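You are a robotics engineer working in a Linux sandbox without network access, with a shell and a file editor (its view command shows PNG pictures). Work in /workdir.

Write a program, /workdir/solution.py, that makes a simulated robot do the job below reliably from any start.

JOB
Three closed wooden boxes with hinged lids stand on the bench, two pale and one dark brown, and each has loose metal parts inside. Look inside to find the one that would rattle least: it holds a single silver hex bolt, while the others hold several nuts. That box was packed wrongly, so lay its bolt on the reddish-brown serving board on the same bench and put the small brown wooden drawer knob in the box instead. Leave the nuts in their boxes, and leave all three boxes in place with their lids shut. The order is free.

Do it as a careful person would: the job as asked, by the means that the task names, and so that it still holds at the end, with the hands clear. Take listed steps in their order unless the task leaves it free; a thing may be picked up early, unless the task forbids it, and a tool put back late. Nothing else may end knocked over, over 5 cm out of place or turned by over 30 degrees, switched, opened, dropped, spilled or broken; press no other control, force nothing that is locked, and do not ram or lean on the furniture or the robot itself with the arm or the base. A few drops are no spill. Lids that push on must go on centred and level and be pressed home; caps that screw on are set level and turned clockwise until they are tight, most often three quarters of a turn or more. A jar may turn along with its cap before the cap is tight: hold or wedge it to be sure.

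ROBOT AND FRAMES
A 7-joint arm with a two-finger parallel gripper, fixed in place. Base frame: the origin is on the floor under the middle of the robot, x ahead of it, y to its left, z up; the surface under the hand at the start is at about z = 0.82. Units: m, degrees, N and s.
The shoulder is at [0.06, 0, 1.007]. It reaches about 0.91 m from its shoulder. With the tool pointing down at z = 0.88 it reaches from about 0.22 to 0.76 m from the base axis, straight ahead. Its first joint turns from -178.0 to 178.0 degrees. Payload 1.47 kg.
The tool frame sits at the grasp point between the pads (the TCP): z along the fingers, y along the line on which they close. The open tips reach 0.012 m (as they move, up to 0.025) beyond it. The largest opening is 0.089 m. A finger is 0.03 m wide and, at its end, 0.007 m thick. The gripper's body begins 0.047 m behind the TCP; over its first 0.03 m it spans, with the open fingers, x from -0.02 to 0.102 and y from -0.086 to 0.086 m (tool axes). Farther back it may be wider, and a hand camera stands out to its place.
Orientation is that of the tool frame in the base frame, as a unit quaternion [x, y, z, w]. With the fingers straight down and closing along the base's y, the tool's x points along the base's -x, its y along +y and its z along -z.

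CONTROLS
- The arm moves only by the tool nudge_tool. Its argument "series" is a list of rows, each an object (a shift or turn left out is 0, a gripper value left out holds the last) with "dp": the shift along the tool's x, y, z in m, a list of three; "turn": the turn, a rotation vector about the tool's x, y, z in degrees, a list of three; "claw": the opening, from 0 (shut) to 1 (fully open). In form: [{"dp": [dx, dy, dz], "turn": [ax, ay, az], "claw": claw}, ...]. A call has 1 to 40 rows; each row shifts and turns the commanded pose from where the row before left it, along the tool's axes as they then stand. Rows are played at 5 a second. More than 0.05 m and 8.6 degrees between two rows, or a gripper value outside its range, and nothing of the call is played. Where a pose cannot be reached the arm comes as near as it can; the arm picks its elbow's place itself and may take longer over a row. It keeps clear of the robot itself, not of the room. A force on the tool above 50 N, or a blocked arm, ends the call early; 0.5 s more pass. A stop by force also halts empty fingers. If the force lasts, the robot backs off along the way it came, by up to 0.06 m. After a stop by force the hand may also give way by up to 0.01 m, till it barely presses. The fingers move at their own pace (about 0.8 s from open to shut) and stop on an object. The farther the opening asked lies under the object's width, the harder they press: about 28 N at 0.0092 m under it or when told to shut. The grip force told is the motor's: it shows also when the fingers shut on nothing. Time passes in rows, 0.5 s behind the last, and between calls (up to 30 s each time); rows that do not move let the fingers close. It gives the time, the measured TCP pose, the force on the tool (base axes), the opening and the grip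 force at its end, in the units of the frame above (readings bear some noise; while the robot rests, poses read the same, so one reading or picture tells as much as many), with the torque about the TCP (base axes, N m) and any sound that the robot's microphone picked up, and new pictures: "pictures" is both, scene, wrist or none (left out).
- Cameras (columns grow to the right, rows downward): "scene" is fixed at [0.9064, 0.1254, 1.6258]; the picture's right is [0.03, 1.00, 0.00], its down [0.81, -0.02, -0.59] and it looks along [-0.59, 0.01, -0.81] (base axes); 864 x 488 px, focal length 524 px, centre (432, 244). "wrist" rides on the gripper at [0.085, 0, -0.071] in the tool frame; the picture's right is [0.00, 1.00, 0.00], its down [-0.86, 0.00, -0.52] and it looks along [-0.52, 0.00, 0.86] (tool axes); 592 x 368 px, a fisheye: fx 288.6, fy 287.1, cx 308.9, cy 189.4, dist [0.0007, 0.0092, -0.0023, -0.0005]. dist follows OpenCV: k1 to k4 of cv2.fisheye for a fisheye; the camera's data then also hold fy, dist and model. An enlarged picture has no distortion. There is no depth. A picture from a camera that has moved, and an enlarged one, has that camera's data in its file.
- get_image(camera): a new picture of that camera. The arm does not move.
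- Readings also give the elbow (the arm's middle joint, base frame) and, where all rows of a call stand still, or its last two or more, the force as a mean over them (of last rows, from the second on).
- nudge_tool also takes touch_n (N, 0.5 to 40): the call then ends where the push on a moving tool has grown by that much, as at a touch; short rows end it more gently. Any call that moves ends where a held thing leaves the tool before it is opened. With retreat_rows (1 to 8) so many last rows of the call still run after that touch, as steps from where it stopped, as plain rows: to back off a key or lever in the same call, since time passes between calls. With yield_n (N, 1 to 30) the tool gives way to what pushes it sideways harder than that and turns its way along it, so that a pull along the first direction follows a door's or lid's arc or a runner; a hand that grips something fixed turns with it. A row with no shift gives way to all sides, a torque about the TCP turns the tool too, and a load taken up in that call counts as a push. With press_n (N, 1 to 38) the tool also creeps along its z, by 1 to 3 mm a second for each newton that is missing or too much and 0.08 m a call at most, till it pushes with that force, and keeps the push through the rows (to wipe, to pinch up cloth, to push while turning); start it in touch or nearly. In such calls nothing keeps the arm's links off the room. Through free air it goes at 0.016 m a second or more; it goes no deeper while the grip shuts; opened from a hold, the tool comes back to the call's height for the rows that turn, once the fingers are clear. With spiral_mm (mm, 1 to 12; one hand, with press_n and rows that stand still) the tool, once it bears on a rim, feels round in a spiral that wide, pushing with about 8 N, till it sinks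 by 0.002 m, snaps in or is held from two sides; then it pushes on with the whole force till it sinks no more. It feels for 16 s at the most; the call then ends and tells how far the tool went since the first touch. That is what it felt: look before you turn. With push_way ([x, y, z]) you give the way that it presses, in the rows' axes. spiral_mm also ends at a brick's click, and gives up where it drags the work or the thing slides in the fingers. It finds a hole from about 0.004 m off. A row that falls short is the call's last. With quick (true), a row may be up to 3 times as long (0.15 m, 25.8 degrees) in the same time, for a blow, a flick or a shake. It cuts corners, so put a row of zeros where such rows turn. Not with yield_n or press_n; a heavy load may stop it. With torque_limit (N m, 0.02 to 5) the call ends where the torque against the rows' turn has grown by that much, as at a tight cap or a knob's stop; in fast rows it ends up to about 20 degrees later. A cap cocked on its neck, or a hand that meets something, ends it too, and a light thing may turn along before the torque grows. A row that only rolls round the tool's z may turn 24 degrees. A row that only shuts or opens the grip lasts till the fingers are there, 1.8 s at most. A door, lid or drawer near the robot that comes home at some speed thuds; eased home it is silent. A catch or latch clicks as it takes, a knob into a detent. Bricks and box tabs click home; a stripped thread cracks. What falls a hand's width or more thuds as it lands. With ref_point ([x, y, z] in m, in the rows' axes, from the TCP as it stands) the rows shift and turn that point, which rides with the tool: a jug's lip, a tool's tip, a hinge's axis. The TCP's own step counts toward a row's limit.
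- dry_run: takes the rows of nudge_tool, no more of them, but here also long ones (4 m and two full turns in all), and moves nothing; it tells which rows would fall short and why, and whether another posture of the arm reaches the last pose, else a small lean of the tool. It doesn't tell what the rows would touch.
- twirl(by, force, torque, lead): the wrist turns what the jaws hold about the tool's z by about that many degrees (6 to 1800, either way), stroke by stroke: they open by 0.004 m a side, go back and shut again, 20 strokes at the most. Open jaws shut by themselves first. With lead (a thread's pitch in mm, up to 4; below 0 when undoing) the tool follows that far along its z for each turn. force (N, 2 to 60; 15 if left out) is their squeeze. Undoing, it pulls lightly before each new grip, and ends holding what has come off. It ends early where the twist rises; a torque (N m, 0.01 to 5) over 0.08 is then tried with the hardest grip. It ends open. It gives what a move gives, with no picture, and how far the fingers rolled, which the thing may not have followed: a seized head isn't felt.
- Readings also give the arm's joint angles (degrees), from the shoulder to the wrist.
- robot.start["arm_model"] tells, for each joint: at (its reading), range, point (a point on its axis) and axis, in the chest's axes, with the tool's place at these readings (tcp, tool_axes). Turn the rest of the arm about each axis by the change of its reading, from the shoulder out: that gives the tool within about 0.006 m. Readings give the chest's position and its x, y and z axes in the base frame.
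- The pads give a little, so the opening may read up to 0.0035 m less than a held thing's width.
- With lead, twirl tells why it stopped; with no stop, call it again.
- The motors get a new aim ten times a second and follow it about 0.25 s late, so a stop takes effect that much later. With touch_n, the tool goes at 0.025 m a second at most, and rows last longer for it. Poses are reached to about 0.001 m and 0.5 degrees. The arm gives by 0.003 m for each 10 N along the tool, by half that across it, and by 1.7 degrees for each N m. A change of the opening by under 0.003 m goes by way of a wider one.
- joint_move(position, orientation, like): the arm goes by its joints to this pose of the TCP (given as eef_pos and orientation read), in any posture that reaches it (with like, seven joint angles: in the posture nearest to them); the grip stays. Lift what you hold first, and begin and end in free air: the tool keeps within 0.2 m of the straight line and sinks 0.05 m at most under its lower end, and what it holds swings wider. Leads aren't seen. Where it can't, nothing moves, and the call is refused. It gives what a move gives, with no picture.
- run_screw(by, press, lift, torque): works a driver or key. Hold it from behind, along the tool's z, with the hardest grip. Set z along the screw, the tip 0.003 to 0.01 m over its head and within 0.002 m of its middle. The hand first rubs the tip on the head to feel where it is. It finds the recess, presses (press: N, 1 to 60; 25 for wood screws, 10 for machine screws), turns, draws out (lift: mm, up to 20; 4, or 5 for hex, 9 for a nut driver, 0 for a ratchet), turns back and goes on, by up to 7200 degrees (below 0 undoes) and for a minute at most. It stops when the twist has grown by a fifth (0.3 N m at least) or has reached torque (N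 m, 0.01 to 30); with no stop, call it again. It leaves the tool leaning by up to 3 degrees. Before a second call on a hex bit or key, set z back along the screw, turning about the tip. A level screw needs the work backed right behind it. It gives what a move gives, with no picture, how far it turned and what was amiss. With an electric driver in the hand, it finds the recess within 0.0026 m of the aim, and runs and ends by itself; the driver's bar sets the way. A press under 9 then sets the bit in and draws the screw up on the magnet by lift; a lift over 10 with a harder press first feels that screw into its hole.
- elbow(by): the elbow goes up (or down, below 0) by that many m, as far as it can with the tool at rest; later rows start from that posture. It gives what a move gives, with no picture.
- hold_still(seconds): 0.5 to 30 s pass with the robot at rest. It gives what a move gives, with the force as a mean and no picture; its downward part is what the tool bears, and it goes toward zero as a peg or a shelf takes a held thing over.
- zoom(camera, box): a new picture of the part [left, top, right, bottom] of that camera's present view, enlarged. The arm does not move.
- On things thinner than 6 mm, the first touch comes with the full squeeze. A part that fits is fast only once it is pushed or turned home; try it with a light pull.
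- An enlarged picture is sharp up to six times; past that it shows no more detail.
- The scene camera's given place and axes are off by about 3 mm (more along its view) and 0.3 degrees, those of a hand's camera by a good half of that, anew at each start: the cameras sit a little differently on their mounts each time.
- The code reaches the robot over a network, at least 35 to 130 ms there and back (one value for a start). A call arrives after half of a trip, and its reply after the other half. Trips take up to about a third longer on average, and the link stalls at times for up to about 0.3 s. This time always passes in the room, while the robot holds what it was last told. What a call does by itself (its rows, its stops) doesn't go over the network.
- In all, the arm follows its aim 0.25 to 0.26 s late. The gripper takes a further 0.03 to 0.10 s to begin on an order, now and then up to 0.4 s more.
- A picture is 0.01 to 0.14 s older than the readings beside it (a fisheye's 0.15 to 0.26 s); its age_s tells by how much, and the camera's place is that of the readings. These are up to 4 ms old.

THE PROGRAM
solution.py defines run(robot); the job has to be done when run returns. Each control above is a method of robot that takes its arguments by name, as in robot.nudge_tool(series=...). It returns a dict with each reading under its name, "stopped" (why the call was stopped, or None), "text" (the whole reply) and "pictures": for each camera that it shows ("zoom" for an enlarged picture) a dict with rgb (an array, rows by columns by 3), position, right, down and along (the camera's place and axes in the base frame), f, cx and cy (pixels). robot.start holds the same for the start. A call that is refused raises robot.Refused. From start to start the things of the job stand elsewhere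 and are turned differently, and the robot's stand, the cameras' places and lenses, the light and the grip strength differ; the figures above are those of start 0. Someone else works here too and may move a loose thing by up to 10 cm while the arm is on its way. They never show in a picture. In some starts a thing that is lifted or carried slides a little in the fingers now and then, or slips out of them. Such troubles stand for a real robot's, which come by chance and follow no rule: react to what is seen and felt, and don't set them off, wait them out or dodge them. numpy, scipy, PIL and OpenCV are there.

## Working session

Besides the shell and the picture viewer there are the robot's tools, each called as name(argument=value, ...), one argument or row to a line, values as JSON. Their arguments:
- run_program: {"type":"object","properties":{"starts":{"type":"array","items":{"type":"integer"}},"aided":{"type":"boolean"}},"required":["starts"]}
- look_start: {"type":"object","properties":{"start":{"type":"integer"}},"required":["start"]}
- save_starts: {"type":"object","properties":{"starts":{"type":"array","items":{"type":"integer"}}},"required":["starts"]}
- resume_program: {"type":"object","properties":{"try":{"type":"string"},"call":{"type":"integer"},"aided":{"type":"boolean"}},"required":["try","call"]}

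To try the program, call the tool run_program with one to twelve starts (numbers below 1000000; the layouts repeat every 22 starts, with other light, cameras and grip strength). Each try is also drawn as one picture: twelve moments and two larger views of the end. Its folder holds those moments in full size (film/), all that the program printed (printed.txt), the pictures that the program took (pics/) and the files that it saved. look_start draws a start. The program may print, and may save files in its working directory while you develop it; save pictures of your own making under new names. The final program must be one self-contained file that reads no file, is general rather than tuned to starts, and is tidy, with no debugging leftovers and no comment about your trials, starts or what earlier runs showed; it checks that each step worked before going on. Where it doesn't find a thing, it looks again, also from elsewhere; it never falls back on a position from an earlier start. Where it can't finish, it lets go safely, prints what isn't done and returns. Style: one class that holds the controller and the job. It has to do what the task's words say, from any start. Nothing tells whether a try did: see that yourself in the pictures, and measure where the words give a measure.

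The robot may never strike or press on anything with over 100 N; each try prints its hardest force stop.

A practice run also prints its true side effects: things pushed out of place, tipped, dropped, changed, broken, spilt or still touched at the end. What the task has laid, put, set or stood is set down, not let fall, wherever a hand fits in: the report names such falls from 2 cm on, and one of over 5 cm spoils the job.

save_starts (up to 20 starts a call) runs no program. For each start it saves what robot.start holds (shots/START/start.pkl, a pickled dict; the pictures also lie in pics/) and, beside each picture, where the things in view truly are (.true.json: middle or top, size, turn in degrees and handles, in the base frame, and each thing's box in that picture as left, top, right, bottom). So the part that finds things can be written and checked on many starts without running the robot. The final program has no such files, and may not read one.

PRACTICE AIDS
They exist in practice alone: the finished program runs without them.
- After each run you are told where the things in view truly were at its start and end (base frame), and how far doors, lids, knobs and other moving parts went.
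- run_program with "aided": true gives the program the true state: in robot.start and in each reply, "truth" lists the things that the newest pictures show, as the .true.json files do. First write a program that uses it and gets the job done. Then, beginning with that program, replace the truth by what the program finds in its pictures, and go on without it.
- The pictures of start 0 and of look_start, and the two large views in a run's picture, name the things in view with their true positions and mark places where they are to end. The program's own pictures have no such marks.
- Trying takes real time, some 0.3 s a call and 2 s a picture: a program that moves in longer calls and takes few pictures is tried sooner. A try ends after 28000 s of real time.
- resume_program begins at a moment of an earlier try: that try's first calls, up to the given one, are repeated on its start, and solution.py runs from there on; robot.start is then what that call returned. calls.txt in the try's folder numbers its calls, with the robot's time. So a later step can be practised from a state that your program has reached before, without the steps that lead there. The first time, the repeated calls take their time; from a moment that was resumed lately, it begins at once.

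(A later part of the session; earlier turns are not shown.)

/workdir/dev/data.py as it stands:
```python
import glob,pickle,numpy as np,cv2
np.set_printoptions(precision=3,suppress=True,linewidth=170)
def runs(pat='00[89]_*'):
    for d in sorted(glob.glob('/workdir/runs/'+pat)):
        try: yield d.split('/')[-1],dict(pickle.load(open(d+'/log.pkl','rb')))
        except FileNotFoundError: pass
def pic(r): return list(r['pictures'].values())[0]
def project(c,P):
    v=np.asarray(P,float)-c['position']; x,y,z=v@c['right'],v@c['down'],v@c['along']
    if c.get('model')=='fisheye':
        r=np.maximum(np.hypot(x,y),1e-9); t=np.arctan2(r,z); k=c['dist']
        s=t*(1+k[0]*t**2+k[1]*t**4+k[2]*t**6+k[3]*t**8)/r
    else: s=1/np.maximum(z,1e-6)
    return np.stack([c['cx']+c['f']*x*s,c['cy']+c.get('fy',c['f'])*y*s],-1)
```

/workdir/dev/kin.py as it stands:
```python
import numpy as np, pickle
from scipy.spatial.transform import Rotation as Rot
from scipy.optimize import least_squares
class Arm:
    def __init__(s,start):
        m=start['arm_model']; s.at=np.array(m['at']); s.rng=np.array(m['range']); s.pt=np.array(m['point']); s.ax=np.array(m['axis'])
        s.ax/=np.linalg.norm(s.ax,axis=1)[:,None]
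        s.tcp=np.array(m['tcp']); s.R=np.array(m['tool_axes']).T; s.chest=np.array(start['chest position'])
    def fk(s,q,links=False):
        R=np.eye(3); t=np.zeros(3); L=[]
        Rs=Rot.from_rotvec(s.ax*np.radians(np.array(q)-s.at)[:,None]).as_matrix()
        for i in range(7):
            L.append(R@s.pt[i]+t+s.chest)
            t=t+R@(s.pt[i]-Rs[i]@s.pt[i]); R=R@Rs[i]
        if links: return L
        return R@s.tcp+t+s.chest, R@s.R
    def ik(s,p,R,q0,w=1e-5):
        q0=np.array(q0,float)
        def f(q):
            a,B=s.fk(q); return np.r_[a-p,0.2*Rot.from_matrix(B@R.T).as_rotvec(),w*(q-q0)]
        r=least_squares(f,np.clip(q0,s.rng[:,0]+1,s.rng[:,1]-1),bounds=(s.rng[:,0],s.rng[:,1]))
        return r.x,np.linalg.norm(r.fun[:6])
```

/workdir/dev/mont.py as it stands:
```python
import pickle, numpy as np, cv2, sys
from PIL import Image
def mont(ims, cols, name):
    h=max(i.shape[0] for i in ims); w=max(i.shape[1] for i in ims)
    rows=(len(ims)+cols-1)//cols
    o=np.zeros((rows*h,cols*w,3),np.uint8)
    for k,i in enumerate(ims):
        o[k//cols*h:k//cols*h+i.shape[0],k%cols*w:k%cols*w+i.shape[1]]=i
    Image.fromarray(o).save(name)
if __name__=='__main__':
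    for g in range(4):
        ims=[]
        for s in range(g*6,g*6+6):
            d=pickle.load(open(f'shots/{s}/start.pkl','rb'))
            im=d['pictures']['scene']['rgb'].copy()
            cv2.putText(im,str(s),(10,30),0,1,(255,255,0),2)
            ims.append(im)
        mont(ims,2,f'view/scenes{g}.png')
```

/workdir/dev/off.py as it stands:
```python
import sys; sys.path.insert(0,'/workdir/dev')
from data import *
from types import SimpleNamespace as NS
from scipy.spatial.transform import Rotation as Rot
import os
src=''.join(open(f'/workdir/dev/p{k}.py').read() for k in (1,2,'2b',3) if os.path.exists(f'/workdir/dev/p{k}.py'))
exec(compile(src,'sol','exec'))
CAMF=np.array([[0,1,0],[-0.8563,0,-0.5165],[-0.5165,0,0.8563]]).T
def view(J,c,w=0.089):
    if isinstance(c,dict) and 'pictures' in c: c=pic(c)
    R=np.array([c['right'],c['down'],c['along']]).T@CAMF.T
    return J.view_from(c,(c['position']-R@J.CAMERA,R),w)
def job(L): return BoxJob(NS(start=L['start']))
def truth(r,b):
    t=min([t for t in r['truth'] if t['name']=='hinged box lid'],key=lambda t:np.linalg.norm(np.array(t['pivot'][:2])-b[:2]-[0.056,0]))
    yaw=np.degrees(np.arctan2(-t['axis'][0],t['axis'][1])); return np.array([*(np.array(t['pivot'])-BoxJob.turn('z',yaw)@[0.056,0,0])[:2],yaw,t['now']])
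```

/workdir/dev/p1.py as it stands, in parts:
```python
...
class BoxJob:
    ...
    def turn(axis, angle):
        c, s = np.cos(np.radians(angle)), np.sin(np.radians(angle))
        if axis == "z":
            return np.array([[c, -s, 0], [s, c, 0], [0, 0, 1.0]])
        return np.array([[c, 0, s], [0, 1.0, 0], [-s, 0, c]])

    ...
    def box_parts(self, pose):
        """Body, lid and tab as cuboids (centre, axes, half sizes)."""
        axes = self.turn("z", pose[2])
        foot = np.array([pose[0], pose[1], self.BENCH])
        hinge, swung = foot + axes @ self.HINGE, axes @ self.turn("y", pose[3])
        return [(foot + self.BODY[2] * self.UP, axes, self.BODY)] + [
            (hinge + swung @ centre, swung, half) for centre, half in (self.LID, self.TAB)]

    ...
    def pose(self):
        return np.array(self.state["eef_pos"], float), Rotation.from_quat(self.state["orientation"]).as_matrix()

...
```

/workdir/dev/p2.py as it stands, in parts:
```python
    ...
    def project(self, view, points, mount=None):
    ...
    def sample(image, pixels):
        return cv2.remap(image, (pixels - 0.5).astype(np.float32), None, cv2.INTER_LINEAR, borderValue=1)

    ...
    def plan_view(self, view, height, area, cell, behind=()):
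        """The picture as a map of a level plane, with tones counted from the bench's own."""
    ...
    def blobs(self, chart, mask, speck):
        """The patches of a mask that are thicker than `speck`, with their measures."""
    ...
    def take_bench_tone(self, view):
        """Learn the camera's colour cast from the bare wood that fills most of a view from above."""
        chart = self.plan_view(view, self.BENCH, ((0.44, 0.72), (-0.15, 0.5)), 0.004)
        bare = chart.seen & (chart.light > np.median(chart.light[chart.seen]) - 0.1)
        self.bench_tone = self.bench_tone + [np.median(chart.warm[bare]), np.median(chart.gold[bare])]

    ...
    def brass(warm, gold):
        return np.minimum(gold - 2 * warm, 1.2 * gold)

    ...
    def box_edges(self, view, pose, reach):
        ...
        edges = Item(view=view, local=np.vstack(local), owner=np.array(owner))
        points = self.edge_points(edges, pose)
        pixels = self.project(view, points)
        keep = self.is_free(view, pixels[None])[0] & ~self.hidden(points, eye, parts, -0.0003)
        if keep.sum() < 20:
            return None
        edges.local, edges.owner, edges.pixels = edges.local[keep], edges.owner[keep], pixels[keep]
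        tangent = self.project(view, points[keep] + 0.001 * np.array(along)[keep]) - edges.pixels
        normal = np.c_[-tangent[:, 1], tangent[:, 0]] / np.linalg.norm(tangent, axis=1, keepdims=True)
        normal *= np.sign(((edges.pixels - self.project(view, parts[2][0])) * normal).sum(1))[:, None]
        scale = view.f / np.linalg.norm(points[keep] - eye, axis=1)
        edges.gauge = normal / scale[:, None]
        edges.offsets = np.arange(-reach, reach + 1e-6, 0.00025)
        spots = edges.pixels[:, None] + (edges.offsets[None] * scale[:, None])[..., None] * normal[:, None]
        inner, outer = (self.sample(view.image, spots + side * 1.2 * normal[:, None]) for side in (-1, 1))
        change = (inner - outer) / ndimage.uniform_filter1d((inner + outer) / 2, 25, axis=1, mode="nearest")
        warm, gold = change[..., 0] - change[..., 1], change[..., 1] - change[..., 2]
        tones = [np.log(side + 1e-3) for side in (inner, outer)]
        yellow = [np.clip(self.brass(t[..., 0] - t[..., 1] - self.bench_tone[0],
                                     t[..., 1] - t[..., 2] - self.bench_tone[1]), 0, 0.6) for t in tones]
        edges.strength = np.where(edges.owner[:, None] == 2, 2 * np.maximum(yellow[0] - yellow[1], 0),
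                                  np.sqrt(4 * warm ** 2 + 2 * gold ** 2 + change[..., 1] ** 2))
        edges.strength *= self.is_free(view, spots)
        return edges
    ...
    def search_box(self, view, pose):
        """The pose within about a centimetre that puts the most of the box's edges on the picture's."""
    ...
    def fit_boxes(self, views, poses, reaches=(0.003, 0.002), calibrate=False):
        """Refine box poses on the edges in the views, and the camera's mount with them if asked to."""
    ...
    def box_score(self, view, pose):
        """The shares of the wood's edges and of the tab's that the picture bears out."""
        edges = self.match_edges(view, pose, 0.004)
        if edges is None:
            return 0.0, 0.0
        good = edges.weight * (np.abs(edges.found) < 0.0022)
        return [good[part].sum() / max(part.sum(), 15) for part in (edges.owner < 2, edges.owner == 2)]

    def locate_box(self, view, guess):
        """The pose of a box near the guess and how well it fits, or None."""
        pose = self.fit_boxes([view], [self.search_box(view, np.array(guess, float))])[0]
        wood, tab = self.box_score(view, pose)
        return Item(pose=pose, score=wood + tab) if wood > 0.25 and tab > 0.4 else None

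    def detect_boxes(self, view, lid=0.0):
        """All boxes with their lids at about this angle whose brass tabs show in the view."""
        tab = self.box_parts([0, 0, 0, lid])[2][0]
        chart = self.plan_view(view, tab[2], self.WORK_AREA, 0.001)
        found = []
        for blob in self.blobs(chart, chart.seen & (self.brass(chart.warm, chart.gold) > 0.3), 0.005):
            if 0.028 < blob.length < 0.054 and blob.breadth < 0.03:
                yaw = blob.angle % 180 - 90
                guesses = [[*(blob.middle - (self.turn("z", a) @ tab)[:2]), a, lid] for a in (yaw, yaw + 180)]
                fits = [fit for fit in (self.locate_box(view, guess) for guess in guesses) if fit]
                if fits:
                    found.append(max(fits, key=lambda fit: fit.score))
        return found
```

```bash
cd /workdir && cat solution.py && cat dev/base.py && cat dev/show.py dev/showlog.py
```

```text
import sys, os
sys.path.insert(0,'/workdir/dev')
from base import *
from kin import Arm
import builtins
def state(r,b):
    L=[t for t in r['truth'] if t['name']=='hinged box lid' and np.linalg.norm(np.array(t['pivot'][:2])-b-[0.056,0])<0.06][0]
    return np.array(L['pivot']),L['now']
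def run(robot):
    d=Dev(robot); A=Arm(robot.start); d.log.append(('start',robot.start))
    def jump(p,R):
        h=np.degrees(np.arctan2(p[1],p[0]-0.06))
        j7=h-180 if R[0,0]<0 else h
        q,e=A.ik(np.array(p),R,[h,10,0,90,0,80,j7]); d.jump(np.array(p),R,q)
    def zoom(r,P,half,tag):
        c=r['pictures']['wrist']; v=np.array(P)-c['position']; x,y,z=v@c['right'],v@c['down'],v@c['along']
        th=np.arctan2(np.hypot(x,y),z)/np.hypot(x,y); u,w=c['cx']+c['f']*x*th,c['cy']+c['f']*y*th
        return d.snap(box=[int(max(0,u-half)),int(max(w-half,0)),int(min(592,u+half)),int(min(368,w+half))],tag=tag)
    jump([0.45,0.33,1.14],tool_axes(0))
    r=d.snap(tag='surveyB')
    lids=[t for t in r['truth'] if t['name']=='hinged box lid']; lids.sort(key=lambda t:t['centre'][0]*2+t['centre'][1])
    b0=np.array(lids[0]['pivot'][:2])-[0.056,0]
    jump([0.50,0.22,1.17],tool_axes(31,0,180))
    r=d.snap(tag='surveyA')
    k=[t for t in r['truth'] if 'knob' in t['name']][0]['centre']
    zoom(r,k,50,'zknobA')
    V=tool_axes(31,0,180); jump(np.array([k[0]-0.02,k[1],1.09])-V@np.array([0.085,0,-0.071]),V)
    r=d.snap(tag='knob'); zoom(r,k,50,'zknobN')
    d.go([(d.p+[0,0,0.08],V)])
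    for k,off in ((0,[0,0]),(1,[0,0.22]),(2,[0.2,0.17])):
        b=b0+off
        piv=state(r,b)[0]
        flat=k==2
        def pose(phi,bi=0):
            th=55+15*phi/100 if flat else 15+5*phi/100
            R=tool_axes(th,0,180 if flat else 0)
            g=piv+Rot.from_euler('y',phi,degrees=True).apply([-0.124,0,0.006])-[0,0,bi]
            return g-R@np.array([-0.009,0,0.020]),R
        p,R=pose(0)
        jump(p+[-0.02,0,0.15],R); r=d.snap(tag=f'hov{k}'); piv=state(r,b)[0]; p0=piv.copy(); p,R=pose(0)
        d.go([(p-0.04*R[:,2],R,0.62)]); d.snap(tag=f'pre{k}'); d.go([(p,R)],step=0.01)
        d.claw(0.43,2)
        r=d.go([pose(x,0.0015*np.sin(np.radians(x))**2) for x in range(4,97,4)],step=0.012)
        d.claw(0.62,2)
        p,R=pose(96)
        if flat: V=tool_axes(45,0,180); cam=np.array([b[0]-0.03,b[1],1.13])
        else: V=tool_axes(0); cam=np.array([b[0]-0.065,b[1],1.10])
        q=cam-V@np.array([0.085,0,-0.071])
        d.go([(p-0.03*R[:,2]+[0,0,0.01],R),(q,V,1.0)])
        r=d.snap(tag=f'in{k}'); piv,ang=state(r,b)
        things=[(t['name'],np.round((t['centre'][:2]-piv[:2]+[0.056,0])*1000).tolist(),t['yaw']) for t in r['truth'] if ('nut' in t['name'] or 'bolt' in t['name']) and np.linalg.norm(t['centre'][:2]-b)<0.08]
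        out=f'RES box{k} {b} ang {ang} drift {np.round((piv-p0)*1000)} {things}'
        zoom(r,[b[0],b[1],0.83],100,f'zin{k}')
        p,R=pose(ang)
        d.go([(p-0.035*R[:,2]+[0,0,0.02],R,0.62),(p-0.035*R[:,2],R)]); d.snap(tag=f'top{k}')
        d.go([(p,R)],step=0.01)
        d.claw(0.43,2)
        r=d.go([pose(x,0.001*min(1,(ang-x)/20)*min(1,x/20)) for x in list(np.arange(ang-4,8,-4))+[7,5.5,4,3.3,2.6,2,1.4,0.8,0.3,0]],step=0.012); out+=f" {r.get('heard')}"
        r=d.claw(0.62,2); out+=f" {r.get('heard')}"
        p,R=pose(0)
        d.go([(p-0.04*R[:,2],R),(p+[-0.02,0,0.15],R)])
        r=d.snap(tag=f'end{k}'); piv,ang=state(r,b); print(out,ang,np.round((piv-p0)*1000))
        if k==1: jump([0.50,0.22,1.17],tool_axes(31,0,180)); r=d.snap(tag='surveyC')
import numpy as np, cv2, pickle, time, os
from scipy.spatial.transform import Rotation as Rot, Slerp

def tool_axes(pitch=0.0, yaw=0.0, roll=0.0):
    """Fingers down, leaned outward by pitch, heading yaw, rolled about own axis."""
    down = np.diag([-1.0, 1.0, -1.0])
    return (Rot.from_euler('z', yaw, degrees=True).as_matrix() @ Rot.from_euler('y', -pitch, degrees=True).as_matrix()
            @ down @ Rot.from_euler('z', roll, degrees=True).as_matrix())

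class Dev:
    def __init__(s, robot):
        s.robot = robot; s.last = robot.start; s.n = 0; s.log=[]
    @property
    def p(s): return np.array(s.last['eef_pos'], float)
    @property
    def R(s): return Rot.from_quat(s.last['orientation']).as_matrix()
    def rows(s, poses, step=0.04, turn=7.5):
        p, R = s.p, s.R; out = []
        for pose in poses:
            q, Q = np.array(pose[0], float), pose[1]
            rv = Rot.from_matrix(R.T @ Q).as_rotvec()
            n = max(1, int(np.ceil(max(np.linalg.norm(q - p) / step, np.degrees(np.linalg.norm(rv)) / turn))))
            for k in range(n):
                Rk = R @ Rot.from_rotvec(rv * k / n).as_matrix()
                row = {'dp': (Rk.T @ (q - p) / n).tolist(), 'turn': np.degrees(rv / n).tolist()}
                if len(pose) > 2 and pose[2] is not None: row['claw'] = pose[2]
                out.append(row)
            p, R = q, Q
        return out
    def go(s, poses, step=0.04, turn=7.5, tag='', **kw):
        rows = s.rows(poses, step, turn)
        for i in range(0, len(rows), 40):
            s.last = s.robot.nudge_tool(series=rows[i:i + 40], **kw)
            if s.last['stopped']: break
        r = s.last
        if os.environ.get('V') or r['stopped']: print(tag, 't', r['t'], 'pos', r['eef_pos'], 'err', np.round((s.p - poses[-1][0]) * 1000, 1), round(np.degrees(Rot.from_matrix(s.R.T @ poses[-1][1]).magnitude()), 1),
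              'F', r['ft_force'], 'w', r['width'], r['grasp_force'], 'J', r['joint angles'], 'stop', r['stopped'], r.get('sound', ''))
        return r
    def claw(s, c, n=1):
        s.last = s.robot.nudge_tool(series=[{'claw': c}] * n); r = s.last
        if os.environ.get('V'): print('claw', c, 'w', r['width'], r['grasp_force'], 'F', r['ft_force'], r['stopped'])
        return r
    def snap(s, cam='wrist', box=None, tag=''):
        r = s.robot.get_image(camera=cam) if box is None else s.robot.zoom(camera=cam, box=box)
        s.log.append((tag, r))
        pickle.dump(s.log, open('log.pkl', 'wb'))
        return r
    def jump(s, p, R, like, tag=''):
        s.last = r = s.robot.joint_move(position=list(map(float,p)), orientation=Rot.from_matrix(R).as_quat().tolist(), like=list(map(float,like)))
        if os.environ.get('V') or r['stopped']: print(tag,'jump t', r['t'], 'err', np.round((s.p - p) * 1000, 1), 'J', r['joint angles'], 'like',np.round(like), r['stopped'])
        return r
import sys,glob; sys.path.insert(0,'/workdir/dev')
from mont import *
run=glob.glob(f'/workdir/runs/{sys.argv[1]}*')[0]; cols=int(sys.argv[2])
fs=sorted(glob.glob(run+'/pics/*.png'))
if len(sys.argv)>3:
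    sel=sys.argv[3:]
    fs=[f for k in sel for f in fs if k in f.split('/')[-1]]
ims=[]
for f in fs:
    im=np.array(Image.open(f).convert('RGB'))
    if im.shape[1]>600: im=cv2.resize(im,(592,int(im.shape[0]*592/im.shape[1])),interpolation=cv2.INTER_AREA)
    cv2.putText(im,f.split('/')[-1][:-4],(5,20),0,0.6,(0,255,255),2); ims.append(im)
mont(ims,cols,'/workdir/view/show.png')
import sys,glob; sys.path.insert(0,'/workdir/dev')
from mont import *
cols=int(sys.argv[2]); ims=[]
for rn in sys.argv[1].split(','):
  run=glob.glob(f'/workdir/runs/{rn}*')[0]
  log=pickle.load(open(run+'/log.pkl','rb'))
  for k in sys.argv[3:]:
    for tag,r in log:
        if tag.startswith(k):
            im=list(r['pictures'].values())[0]['rgb'].copy()
            if im.shape[0]>400: im=cv2.resize(im,(int(im.shape[1]*368/im.shape[0]),368),interpolation=cv2.INTER_AREA)
            cv2.putText(im,rn+' '+tag,(5,20),0,0.6,(0,255,255),2); ims.append(im)
mont(ims,cols,'/workdir/view/show.png')
```

```bash
cd /workdir/dev && export OMP_NUM_THREADS=1 OPENBLAS_NUM_THREADS=1 && python - <<'E'
import re
s=open('p2.py').read()
s=s.replace("""        normal = np.c_[-tangent[:, 1], tangent[:, 0]] / np.linalg.norm(tangent, axis=1, keepdims=True)
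""","""        normal = np.c_[-tangent[:, 1], tangent[:, 0]] / (np.linalg.norm(tangent, axis=1, keepdims=True) + 1e-9)
""")
s=s.replace("change = (inner - outer) / ndimage.uniform_filter1d((inner + outer) / 2, 25, axis=1, mode=\"nearest\")","change = (inner - outer) / ndimage.uniform_filter1d((inner + outer) / 2 + 1, 25, axis=1, mode=\"nearest\")")
open('p2.py','w').write(s)
E
cat > t6.py <<'E'
from off import *
import time
for n,L in runs():
    J=job(L); t0=time.time()
    A=view(J,L['surveyA']); J.take_bench_tone(A); B=view(J,L['surveyB'])
    for nm,V in (('A',A),('B',B)):
        fa=J.detect_boxes(V)
        print(n,nm,[(np.round(f.pose[:3],2).tolist(),np.round(J.box_score(V,f.pose),2).tolist()) for f in fa])
E
time python t6.py
```

```text
008_start1 A [([0.4, 0.76, 19.81], [0.39, 0.56]), ([0.47, 0.32, -0.19], [0.8, 0.54]), ([0.47, 0.54, -0.08], [0.86, 0.73]), ([0.67, 0.49, -0.35], [0.65, 0.8]), ([0.97, 0.77, 21.3], [0.46, 0.71])]
008_start1 B [([0.27, 0.61, 244.09], [0.33, 0.57]), ([0.47, 0.32, 0.17], [0.8, 0.88]), ([0.47, 0.54, -0.02], [0.7, 1.0]), ([0.67, 0.49, -0.57], [0.56, 0.98])]
008_start2 A [([0.42, 0.27, -0.43], [0.72, 0.73]), ([0.62, 0.44, -0.2], [0.67, 0.98])]
008_start2 B [([0.42, 0.27, -0.09], [0.82, 0.94]), ([0.42, 0.49, -0.07], [0.87, 1.0]), ([0.62, 0.44, -0.08], [0.63, 1.0]), ([0.77, 0.68, -90.41], [0.48, 0.76])]
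008_start4 A [([0.41, 0.76, 22.97], [0.42, 0.48]), ([0.52, 0.27, -0.25], [0.79, 0.78]), ([0.52, 0.49, 0.37], [0.83, 0.9]), ([0.72, 0.44, -0.12], [0.57, 0.73])]
008_start4 B [([0.52, 0.27, 0.13], [0.84, 1.0]), ([0.52, 0.49, 0.04], [0.64, 0.88]), ([0.72, 0.44, -0.75], [0.68, 0.97])]
009_start10 A [([0.29, 0.68, -89.38], [0.28, 0.9]), ([0.27, 0.71, 186.74], [0.35, 0.42]), ([0.34, 0.22, 177.76], [0.5, 0.62]), ([0.67, 0.39, -0.08], [0.72, 0.72]), ([0.86, 0.72, 176.49], [0.39, 0.68])]
009_start10 B [([0.47, 0.22, -0.84], [0.76, 1.0]), ([0.47, 0.44, 0.12], [0.74, 0.8]), ([0.67, 0.39, -0.52], [0.74, 0.95])]
009_start18 A [([0.42, 0.27, -0.0], [0.9, 0.73]), ([0.62, 0.44, 0.05], [0.74, 1.0]), ([0.83, 0.63, 168.29], [0.3, 0.69])]
009_start18 B [([0.42, 0.27, 0.15], [0.86, 0.91]), ([0.42, 0.49, 0.43], [0.88, 1.0]), ([0.62, 0.44, -0.13], [0.59, 0.95]), ([0.76, 0.24, 0.27], [0.42, 0.62])]
009_start25 A [([0.38, 0.76, 24.24], [0.42, 0.5]), ([0.42, 0.27, -0.92], [0.78, 0.87]), ([0.62, 0.44, -0.43], [0.77, 0.98]), ([0.57, -0.01, 104.92], [0.3, 0.72]), ([0.98, -0.26, -1.68], [0.44, 0.45]), ([0.98, -0.21, 1.02], [0.34, 0.73])]
009_start25 B [([0.42, 0.27, -0.12], [0.96, 0.88]), ([0.42, 0.49, 0.06], [0.84, 1.0]), ([0.62, 0.44, 1.56], [0.66, 0.94]), ([0.81, 0.74, -13.09], [0.38, 0.55])]
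009_start27 A [([0.62, 0.44, -0.1], [0.68, 0.73])]
009_start27 B [([0.42, 0.27, -0.33], [0.61, 0.86]), ([0.42, 0.49, -0.11], [0.84, 0.96]), ([0.62, 0.44, -0.29], [0.62, 0.92])]
009_start33 A [([0.4, 0.72, -6.23], [0.44, 0.62]), ([0.47, 0.27, -0.57], [0.91, 0.48]), ([0.67, 0.44, 0.25], [0.71, 0.98]), ([0.65, -0.13, -74.34], [0.25, 0.41]), ([0.85, 0.19, -0.27], [0.53, 0.56]), ([0.98, 0.73, 0.22], [0.59, 0.7])]
009_start33 B [([0.3, 0.7, 92.12], [0.33, 0.67]), ([0.47, 0.27, 0.86], [0.88, 0.95]), ([0.47, 0.49, 0.2], [0.67, 0.97]), ([0.67, 0.44, 0.33], [0.68, 0.97]), ([0.78, 0.81, 88.12], [0.44, 0.61])]
009_start35 A [([0.38, 0.76, 21.64], [0.38, 0.5]), ([0.42, 0.32, -0.31], [0.86, 0.73]), ([0.62, 0.49, -0.14], [0.78, 0.97]), ([0.85, -0.22, 168.39], [0.37, 0.67])]
009_start35 B [([0.42, 0.32, 0.12], [0.68, 1.0]), ([0.42, 0.54, -0.09], [0.82, 1.0]), ([0.41, 0.06, 100.36], [0.3, 0.66]), ([0.62, 0.49, 0.2], [0.64, 0.94])]
009_start41 A [([0.29, 0.68, -86.66], [0.29, 0.61]), ([0.47, 0.22, 1.18], [0.66, 0.4]), ([0.67, 0.39, 0.04], [0.65, 0.67]), ([0.98, 0.72, 5.75], [0.52, 0.61])]
009_start41 B [([0.47, 0.22, 0.21], [0.82, 0.98]), ([0.47, 0.44, 0.23], [0.75, 0.59]), ([0.67, 0.39, -0.29], [0.75, 0.97]), ([0.78, 0.66, -80.78], [0.39, 0.66])]
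009_start9 A [([0.41, 0.77, 21.21], [0.49, 0.46]), ([0.45, 0.75, 51.36], [0.33, 0.54]), ([0.52, 0.27, 0.18], [0.95, 0.9]), ([0.52, 0.49, -0.17], [0.74, 0.95]), ([0.72, 0.44, -0.1], [0.65, 0.95]), ([0.9, 0.31, 6.56], [0.47, 0.45]), ([0.89, 0.36, 1.03], [0.52, 0.51])]
009_start9 B [([0.32, 0.7, 90.37], [0.41, 0.81]), ([0.52, 0.27, 0.01], [0.78, 1.0]), ([0.52, 0.49, 0.01], [0.74, 1.0]), ([0.72, 0.44, -0.57], [0.68, 0.95]), ([0.8, 0.81, 95.86], [0.5, 0.61])]
real	0m10.920s
user	0m7.043s
sys	0m3.916s
```

```bash
cd /workdir && python dev/showlog.py 008_start1,009_start10,009_start27,009_start33 2 surveyA surveyB
```

```text
(no output)
```

View /workdir/view/show.png

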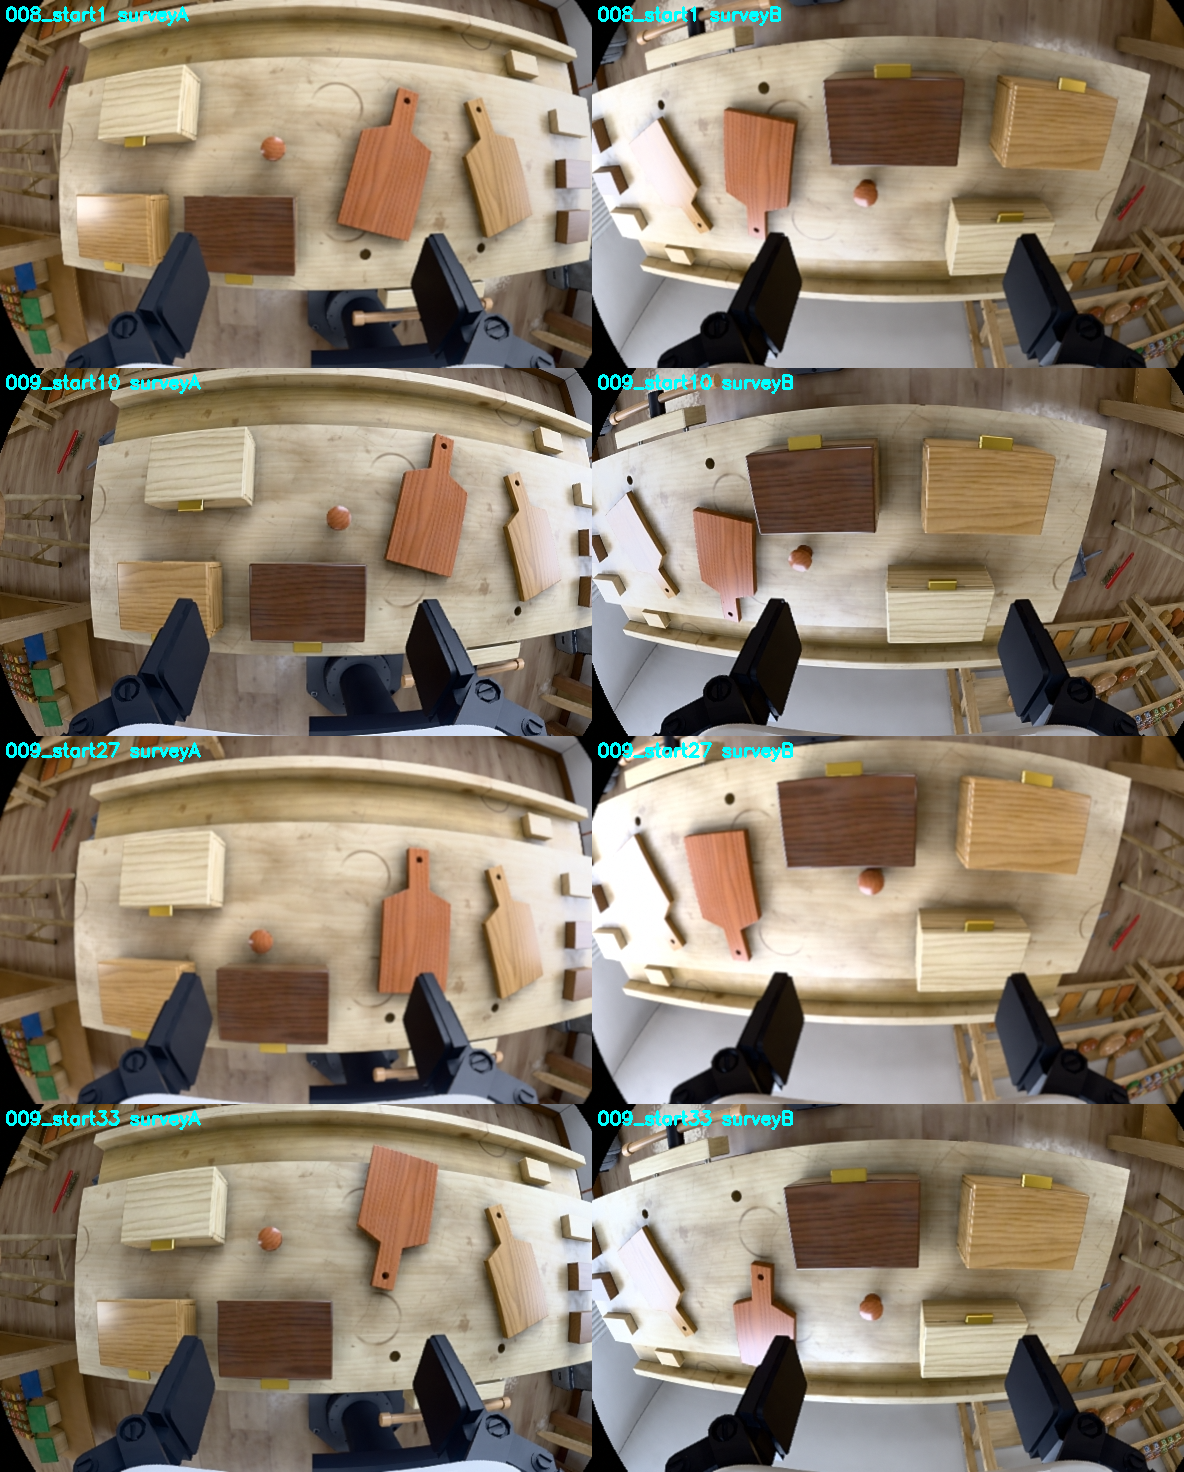

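```bash
cd /workdir/dev && export OMP_NUM_THREADS=1 OPENBLAS_NUM_THREADS=1 && python - <<'E'
s=open('p2.py').read()
i=s.index("    def detect_boxes(")
s=s[:i]+'''    def detect_boxes(self, views, lid=0.0):
        """Poses of the boxes, lids at about this angle, that show a brass tab in one view and their edges in two."""
        tab = self.box_parts([0, 0, 0, lid])[2][0]
        found = []
        for view in views:
            chart = self.plan_view(view, tab[2], self.WORK_AREA, 0.001)
            for blob in self.blobs(chart, chart.seen & (self.brass(chart.warm, chart.gold) > 0.3), 0.005):
                if not (0.028 < blob.length < 0.054 and blob.breadth < 0.03):
                    continue
                for yaw in (blob.angle % 180 - 90, blob.angle % 180 + 90):
                    fit = self.locate_box(view, [*(blob.middle - (self.turn("z", yaw) @ tab)[:2]), yaw, lid])
                    if fit is not None:
                        fit.score += max(self.box_score(other, self.search_box(other, fit.pose))[0]
                                         for other in views if other is not view)
                        found.append(fit)
        kept = []
        for fit in sorted(found, key=lambda fit: -fit.score):
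            if fit.score > 1.5 and all(np.linalg.norm(fit.pose[:2] - other.pose[:2]) > 0.14 for other in kept):
                kept.append(fit)
        return kept

'''
open('p2.py','w').write(s)
E
cat > t5.py <<'E'
from off import *
import time
rng=np.random.default_rng(0); E={}
for n,L in runs():
    J=job(L); t0=time.time()
    A=view(J,L['surveyA']); J.take_bench_tone(A); B=view(J,L['surveyB'])
    fb=J.detect_boxes([A,B])
    out=f'{n[4:]:8} B{[round(float(f.score),1) for f in fb]}'
    P=sorted([f.pose for f in fb[:3]],key=lambda p:2*p[0]+p[1])
    P=J.fit_boxes([A,B,view(J,L['hov0'])],P,(0.006,0.005,0.004,0.003,0.002),True)
    out+=f' {np.round(J.mount*([1000]*3+[573]*3),1)} {time.time()-t0:.1f}s'
    for k,p in enumerate(P):
        E.setdefault(('joint',k),[]).append((p-truth(L['surveyB'],p))*[1000,1000,1,1])
        for tag,w in (('hov',0.089 if k==0 else 0.055),('pre',0.055),('in',0.089),('top',0.055),('end',0.055)):
            r=L[tag+str(k)]; T=truth(r,p); v=view(J,r,w)
            f=J.locate_box(v,T+rng.uniform(-1,1,4)*[.008,.008,4,3*(T[3]>1)])
            if f is None: out+=f' MISS{tag}{k}'; continue
            E.setdefault((tag,k),[]).append([*((f.pose-T)*[1000,1000,1,1]),*J.box_score(v,f.pose),1000*(J.box_parts(f.pose)[2][0]-J.box_parts(T)[2][0])[0]])
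    print(out)
for k,v in sorted(E.items()): v=np.array(v); print(k,'mean',np.round(v.mean(0),1),'sd',np.round(v.std(0),1),'min',np.round(v.min(0)[4:6],2))
E
time python t5.py
```

```text
start1   B[2.5, 2.5, 2.2] [-0.5  1.1 -0.6 -0.2 -1.6 -0.4] 4.6s
start2   B[2.5, 2.5, 2.3, 1.6] [-1.   0.9 -2.8  0.5 -0.2  1.1] 0.9s
start4   B[2.6, 2.4, 2.2] [ 1.4  0.1 -1.4  0.6  0.5  0.5] 2.7s
start10  B[2.4, 2.4, 2.3, 1.8, 1.7] [ 0.9  1.3 -1.2 -0.5  0.5  0.1] 3.5s
start18  B[2.7, 2.6, 2.3] [ 0.5 -0.1 -0.4  0.4  0.8 -0.2] 5.0s
start25  B[2.6, 2.5, 2.4] [ 0.2  1.1  0.8 -0.6  0.2 -0.7] 5.2s
start27  B[2.5, 2.2, 2.2] [ 0.8 -0.8 -3.7  1.5  0.9  0.6] 3.1s
start33  B[2.6, 2.5, 2.4, 1.5] [-1.5  1.2 -1.1 -0.8 -1.   0.1] 4.3s
start35  B[2.5, 2.5, 2.3] [-0.7 -0.1 -2.6  0.5 -0.5  0.1] 3.8s
start41  B[2.4, 2.3, 2.1, 1.6] [ 2.   1.7 -2.4 -0.7  1.1  0.5] 4.1s
start9   B[2.7, 2.6, 2.3] [ 0.9 -1.  -1.4  0.6  0.2 -0.4] 4.7s
('end', 0) mean [ 0.4  0.2 -0.4  0.   0.9  0.9  0.4] sd [1.  0.6 0.2 0.  0.  0.  1. ] min [0.8  0.88]
('end', 1) mean [0.1 0.5 0.1 0.  0.9 1.  0.1] sd [0.9 1.2 0.3 0.  0.1 0.  0.9] min [0.8  0.93]
('end', 2) mean [ 0.9 -0.2 -0.3  0.   0.9  1.   0.9] sd [0.8 0.9 0.2 0.  0.  0.1 0.8] min [0.82 0.86]
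('hov', 0) mean [-0.   0.1 -0.3  0.   0.9  0.9 -0. ] sd [0.4 0.3 0.3 0.  0.  0.  0.4] min [0.82 0.84]
('hov', 1) mean [0.5 0.6 0.1 0.  0.9 1.  0.5] sd [0.6 0.5 0.2 0.  0.  0.  0.6] min [0.87 0.92]
('hov', 2) mean [ 0.7 -0.1 -0.3  0.   0.9  1.   0.7] sd [0.9 0.8 0.3 0.  0.1 0.  0.9] min [0.76 0.89]
('in', 0) mean [ 1.6  0.2 -0.2 -1.1  0.8  1.  -0.6] sd [1.5 0.5 0.2 0.6 0.1 0.  0.9] min [0.74 0.95]
('in', 1) mean [-0.4 -0.5 -0.1 -0.5  0.8  0.9 -1.4] sd [0.9 0.9 0.3 1.  0.1 0.1 2.4] min [0.7  0.64]
('in', 2) mean [-0.5 -0.4  0.3  0.7  0.8  1.   0.9] sd [0.9 0.5 0.4 0.5 0.  0.  0.9] min [0.69 0.94]
('joint', 0) mean [ 0.1  0.4 -0.   0. ] sd [0.5 0.5 0.3 0. ] min []
('joint', 1) mean [0.9 0.7 0.2 0. ] sd [0.6 0.8 0.2 0. ] min []
('joint', 2) mean [ 1.2 -0.8 -0.3  0. ] sd [0.6 0.6 0.2 0. ] min []
('pre', 0) mean [-0.2  0.1  0.   0.   0.9  0.9 -0.2] sd [0.8 0.8 0.5 0.  0.  0.  0.8] min [0.78 0.81]
('pre', 1) mean [0.5 0.1 0.1 0.  1.  0.9 0.5] sd [1.2 0.6 0.2 0.  0.  0.  1.2] min [0.88 0.83]
('pre', 2) mean [ 0.1 -0.3  0.2  0.   0.8  1.   0.1] sd [0.6 0.6 0.2 0.  0.  0.  0.6] min [0.73 1.  ]
('top', 0) mean [ 1.1  0.2 -0.1 -0.2  0.9  0.6  0.7] sd [1.3 0.7 0.4 1.1 0.  0.  1.8] min [0.85 0.63]
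('top', 1) mean [-1.1 -0.1  0.1  0.3  0.8  0.8 -0.4] sd [4.9 0.8 0.3 2.6 0.1 0.1 1. ] min [0.65 0.62]
('top', 2) mean [ 2.8 -0.8  0.2 -1.4  0.8  1.  -0.1] sd [5.5 0.9 0.6 2.9 0.1 0.1 1.1] min [0.57 0.81]
real	0m51.907s
user	0m21.967s
sys	0m28.010s
```

```bash
cd /workdir/dev && export OMP_NUM_THREADS=1 OPENBLAS_NUM_THREADS=1 && cat > t7.py <<'E'
from off import *
from mont import mont
import pickle
ims=[]; cache={}
for n,L in runs():
    J=job(L)
    A=view(J,L['surveyA']); J.take_bench_tone(A); B=view(J,L['surveyB'])
    P=sorted([f.pose for f in J.detect_boxes([A,B])[:3]],key=lambda p:2*p[0]+p[1])
    P=J.fit_boxes([A,B,view(J,L['hov0'])],P,(0.006,0.004,0.003,0.002),True)
    ins=[]
    for k,p in enumerate(P):
        v=view(J,L[f'in{k}']); f=J.locate_box(v,p+[0,0,0,97]); ins.append(f.pose)
    cache[n]=dict(mount=J.mount,tone=J.bench_tone,P=P,ins=ins)
pickle.dump(cache,open('cache.pkl','wb'))
E
time python t7.py; cat > t8.py <<'E'
from off import *
from mont import mont
import pickle
C=pickle.load(open('cache.pkl','rb')); ims=[]
for n,L in runs():
    J=job(L); c=C[n]; J.mount=c['mount']; J.bench_tone=c['tone']
    for k,p in enumerate(c['ins']):
        z=view(J,L[f'zin{k}'])
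        xs=np.arange(p[0]-0.04,p[0]+0.045,0.0005); ys=np.arange(p[1]-0.07,p[1]+0.07,0.0005)
        pts=np.stack(np.meshgrid(xs,ys,[0.833],indexing='ij'),-1)[:,:,0]
        ims.append(np.clip(J.sample(z.image,J.project(z,pts))-6,0,255).astype(np.uint8)[:170,:280])
mont(ims,6,'/workdir/view/show.png')
E
python t8.py
```

```text
real	0m21.542s
user	0m14.333s
sys	0m7.120s
```

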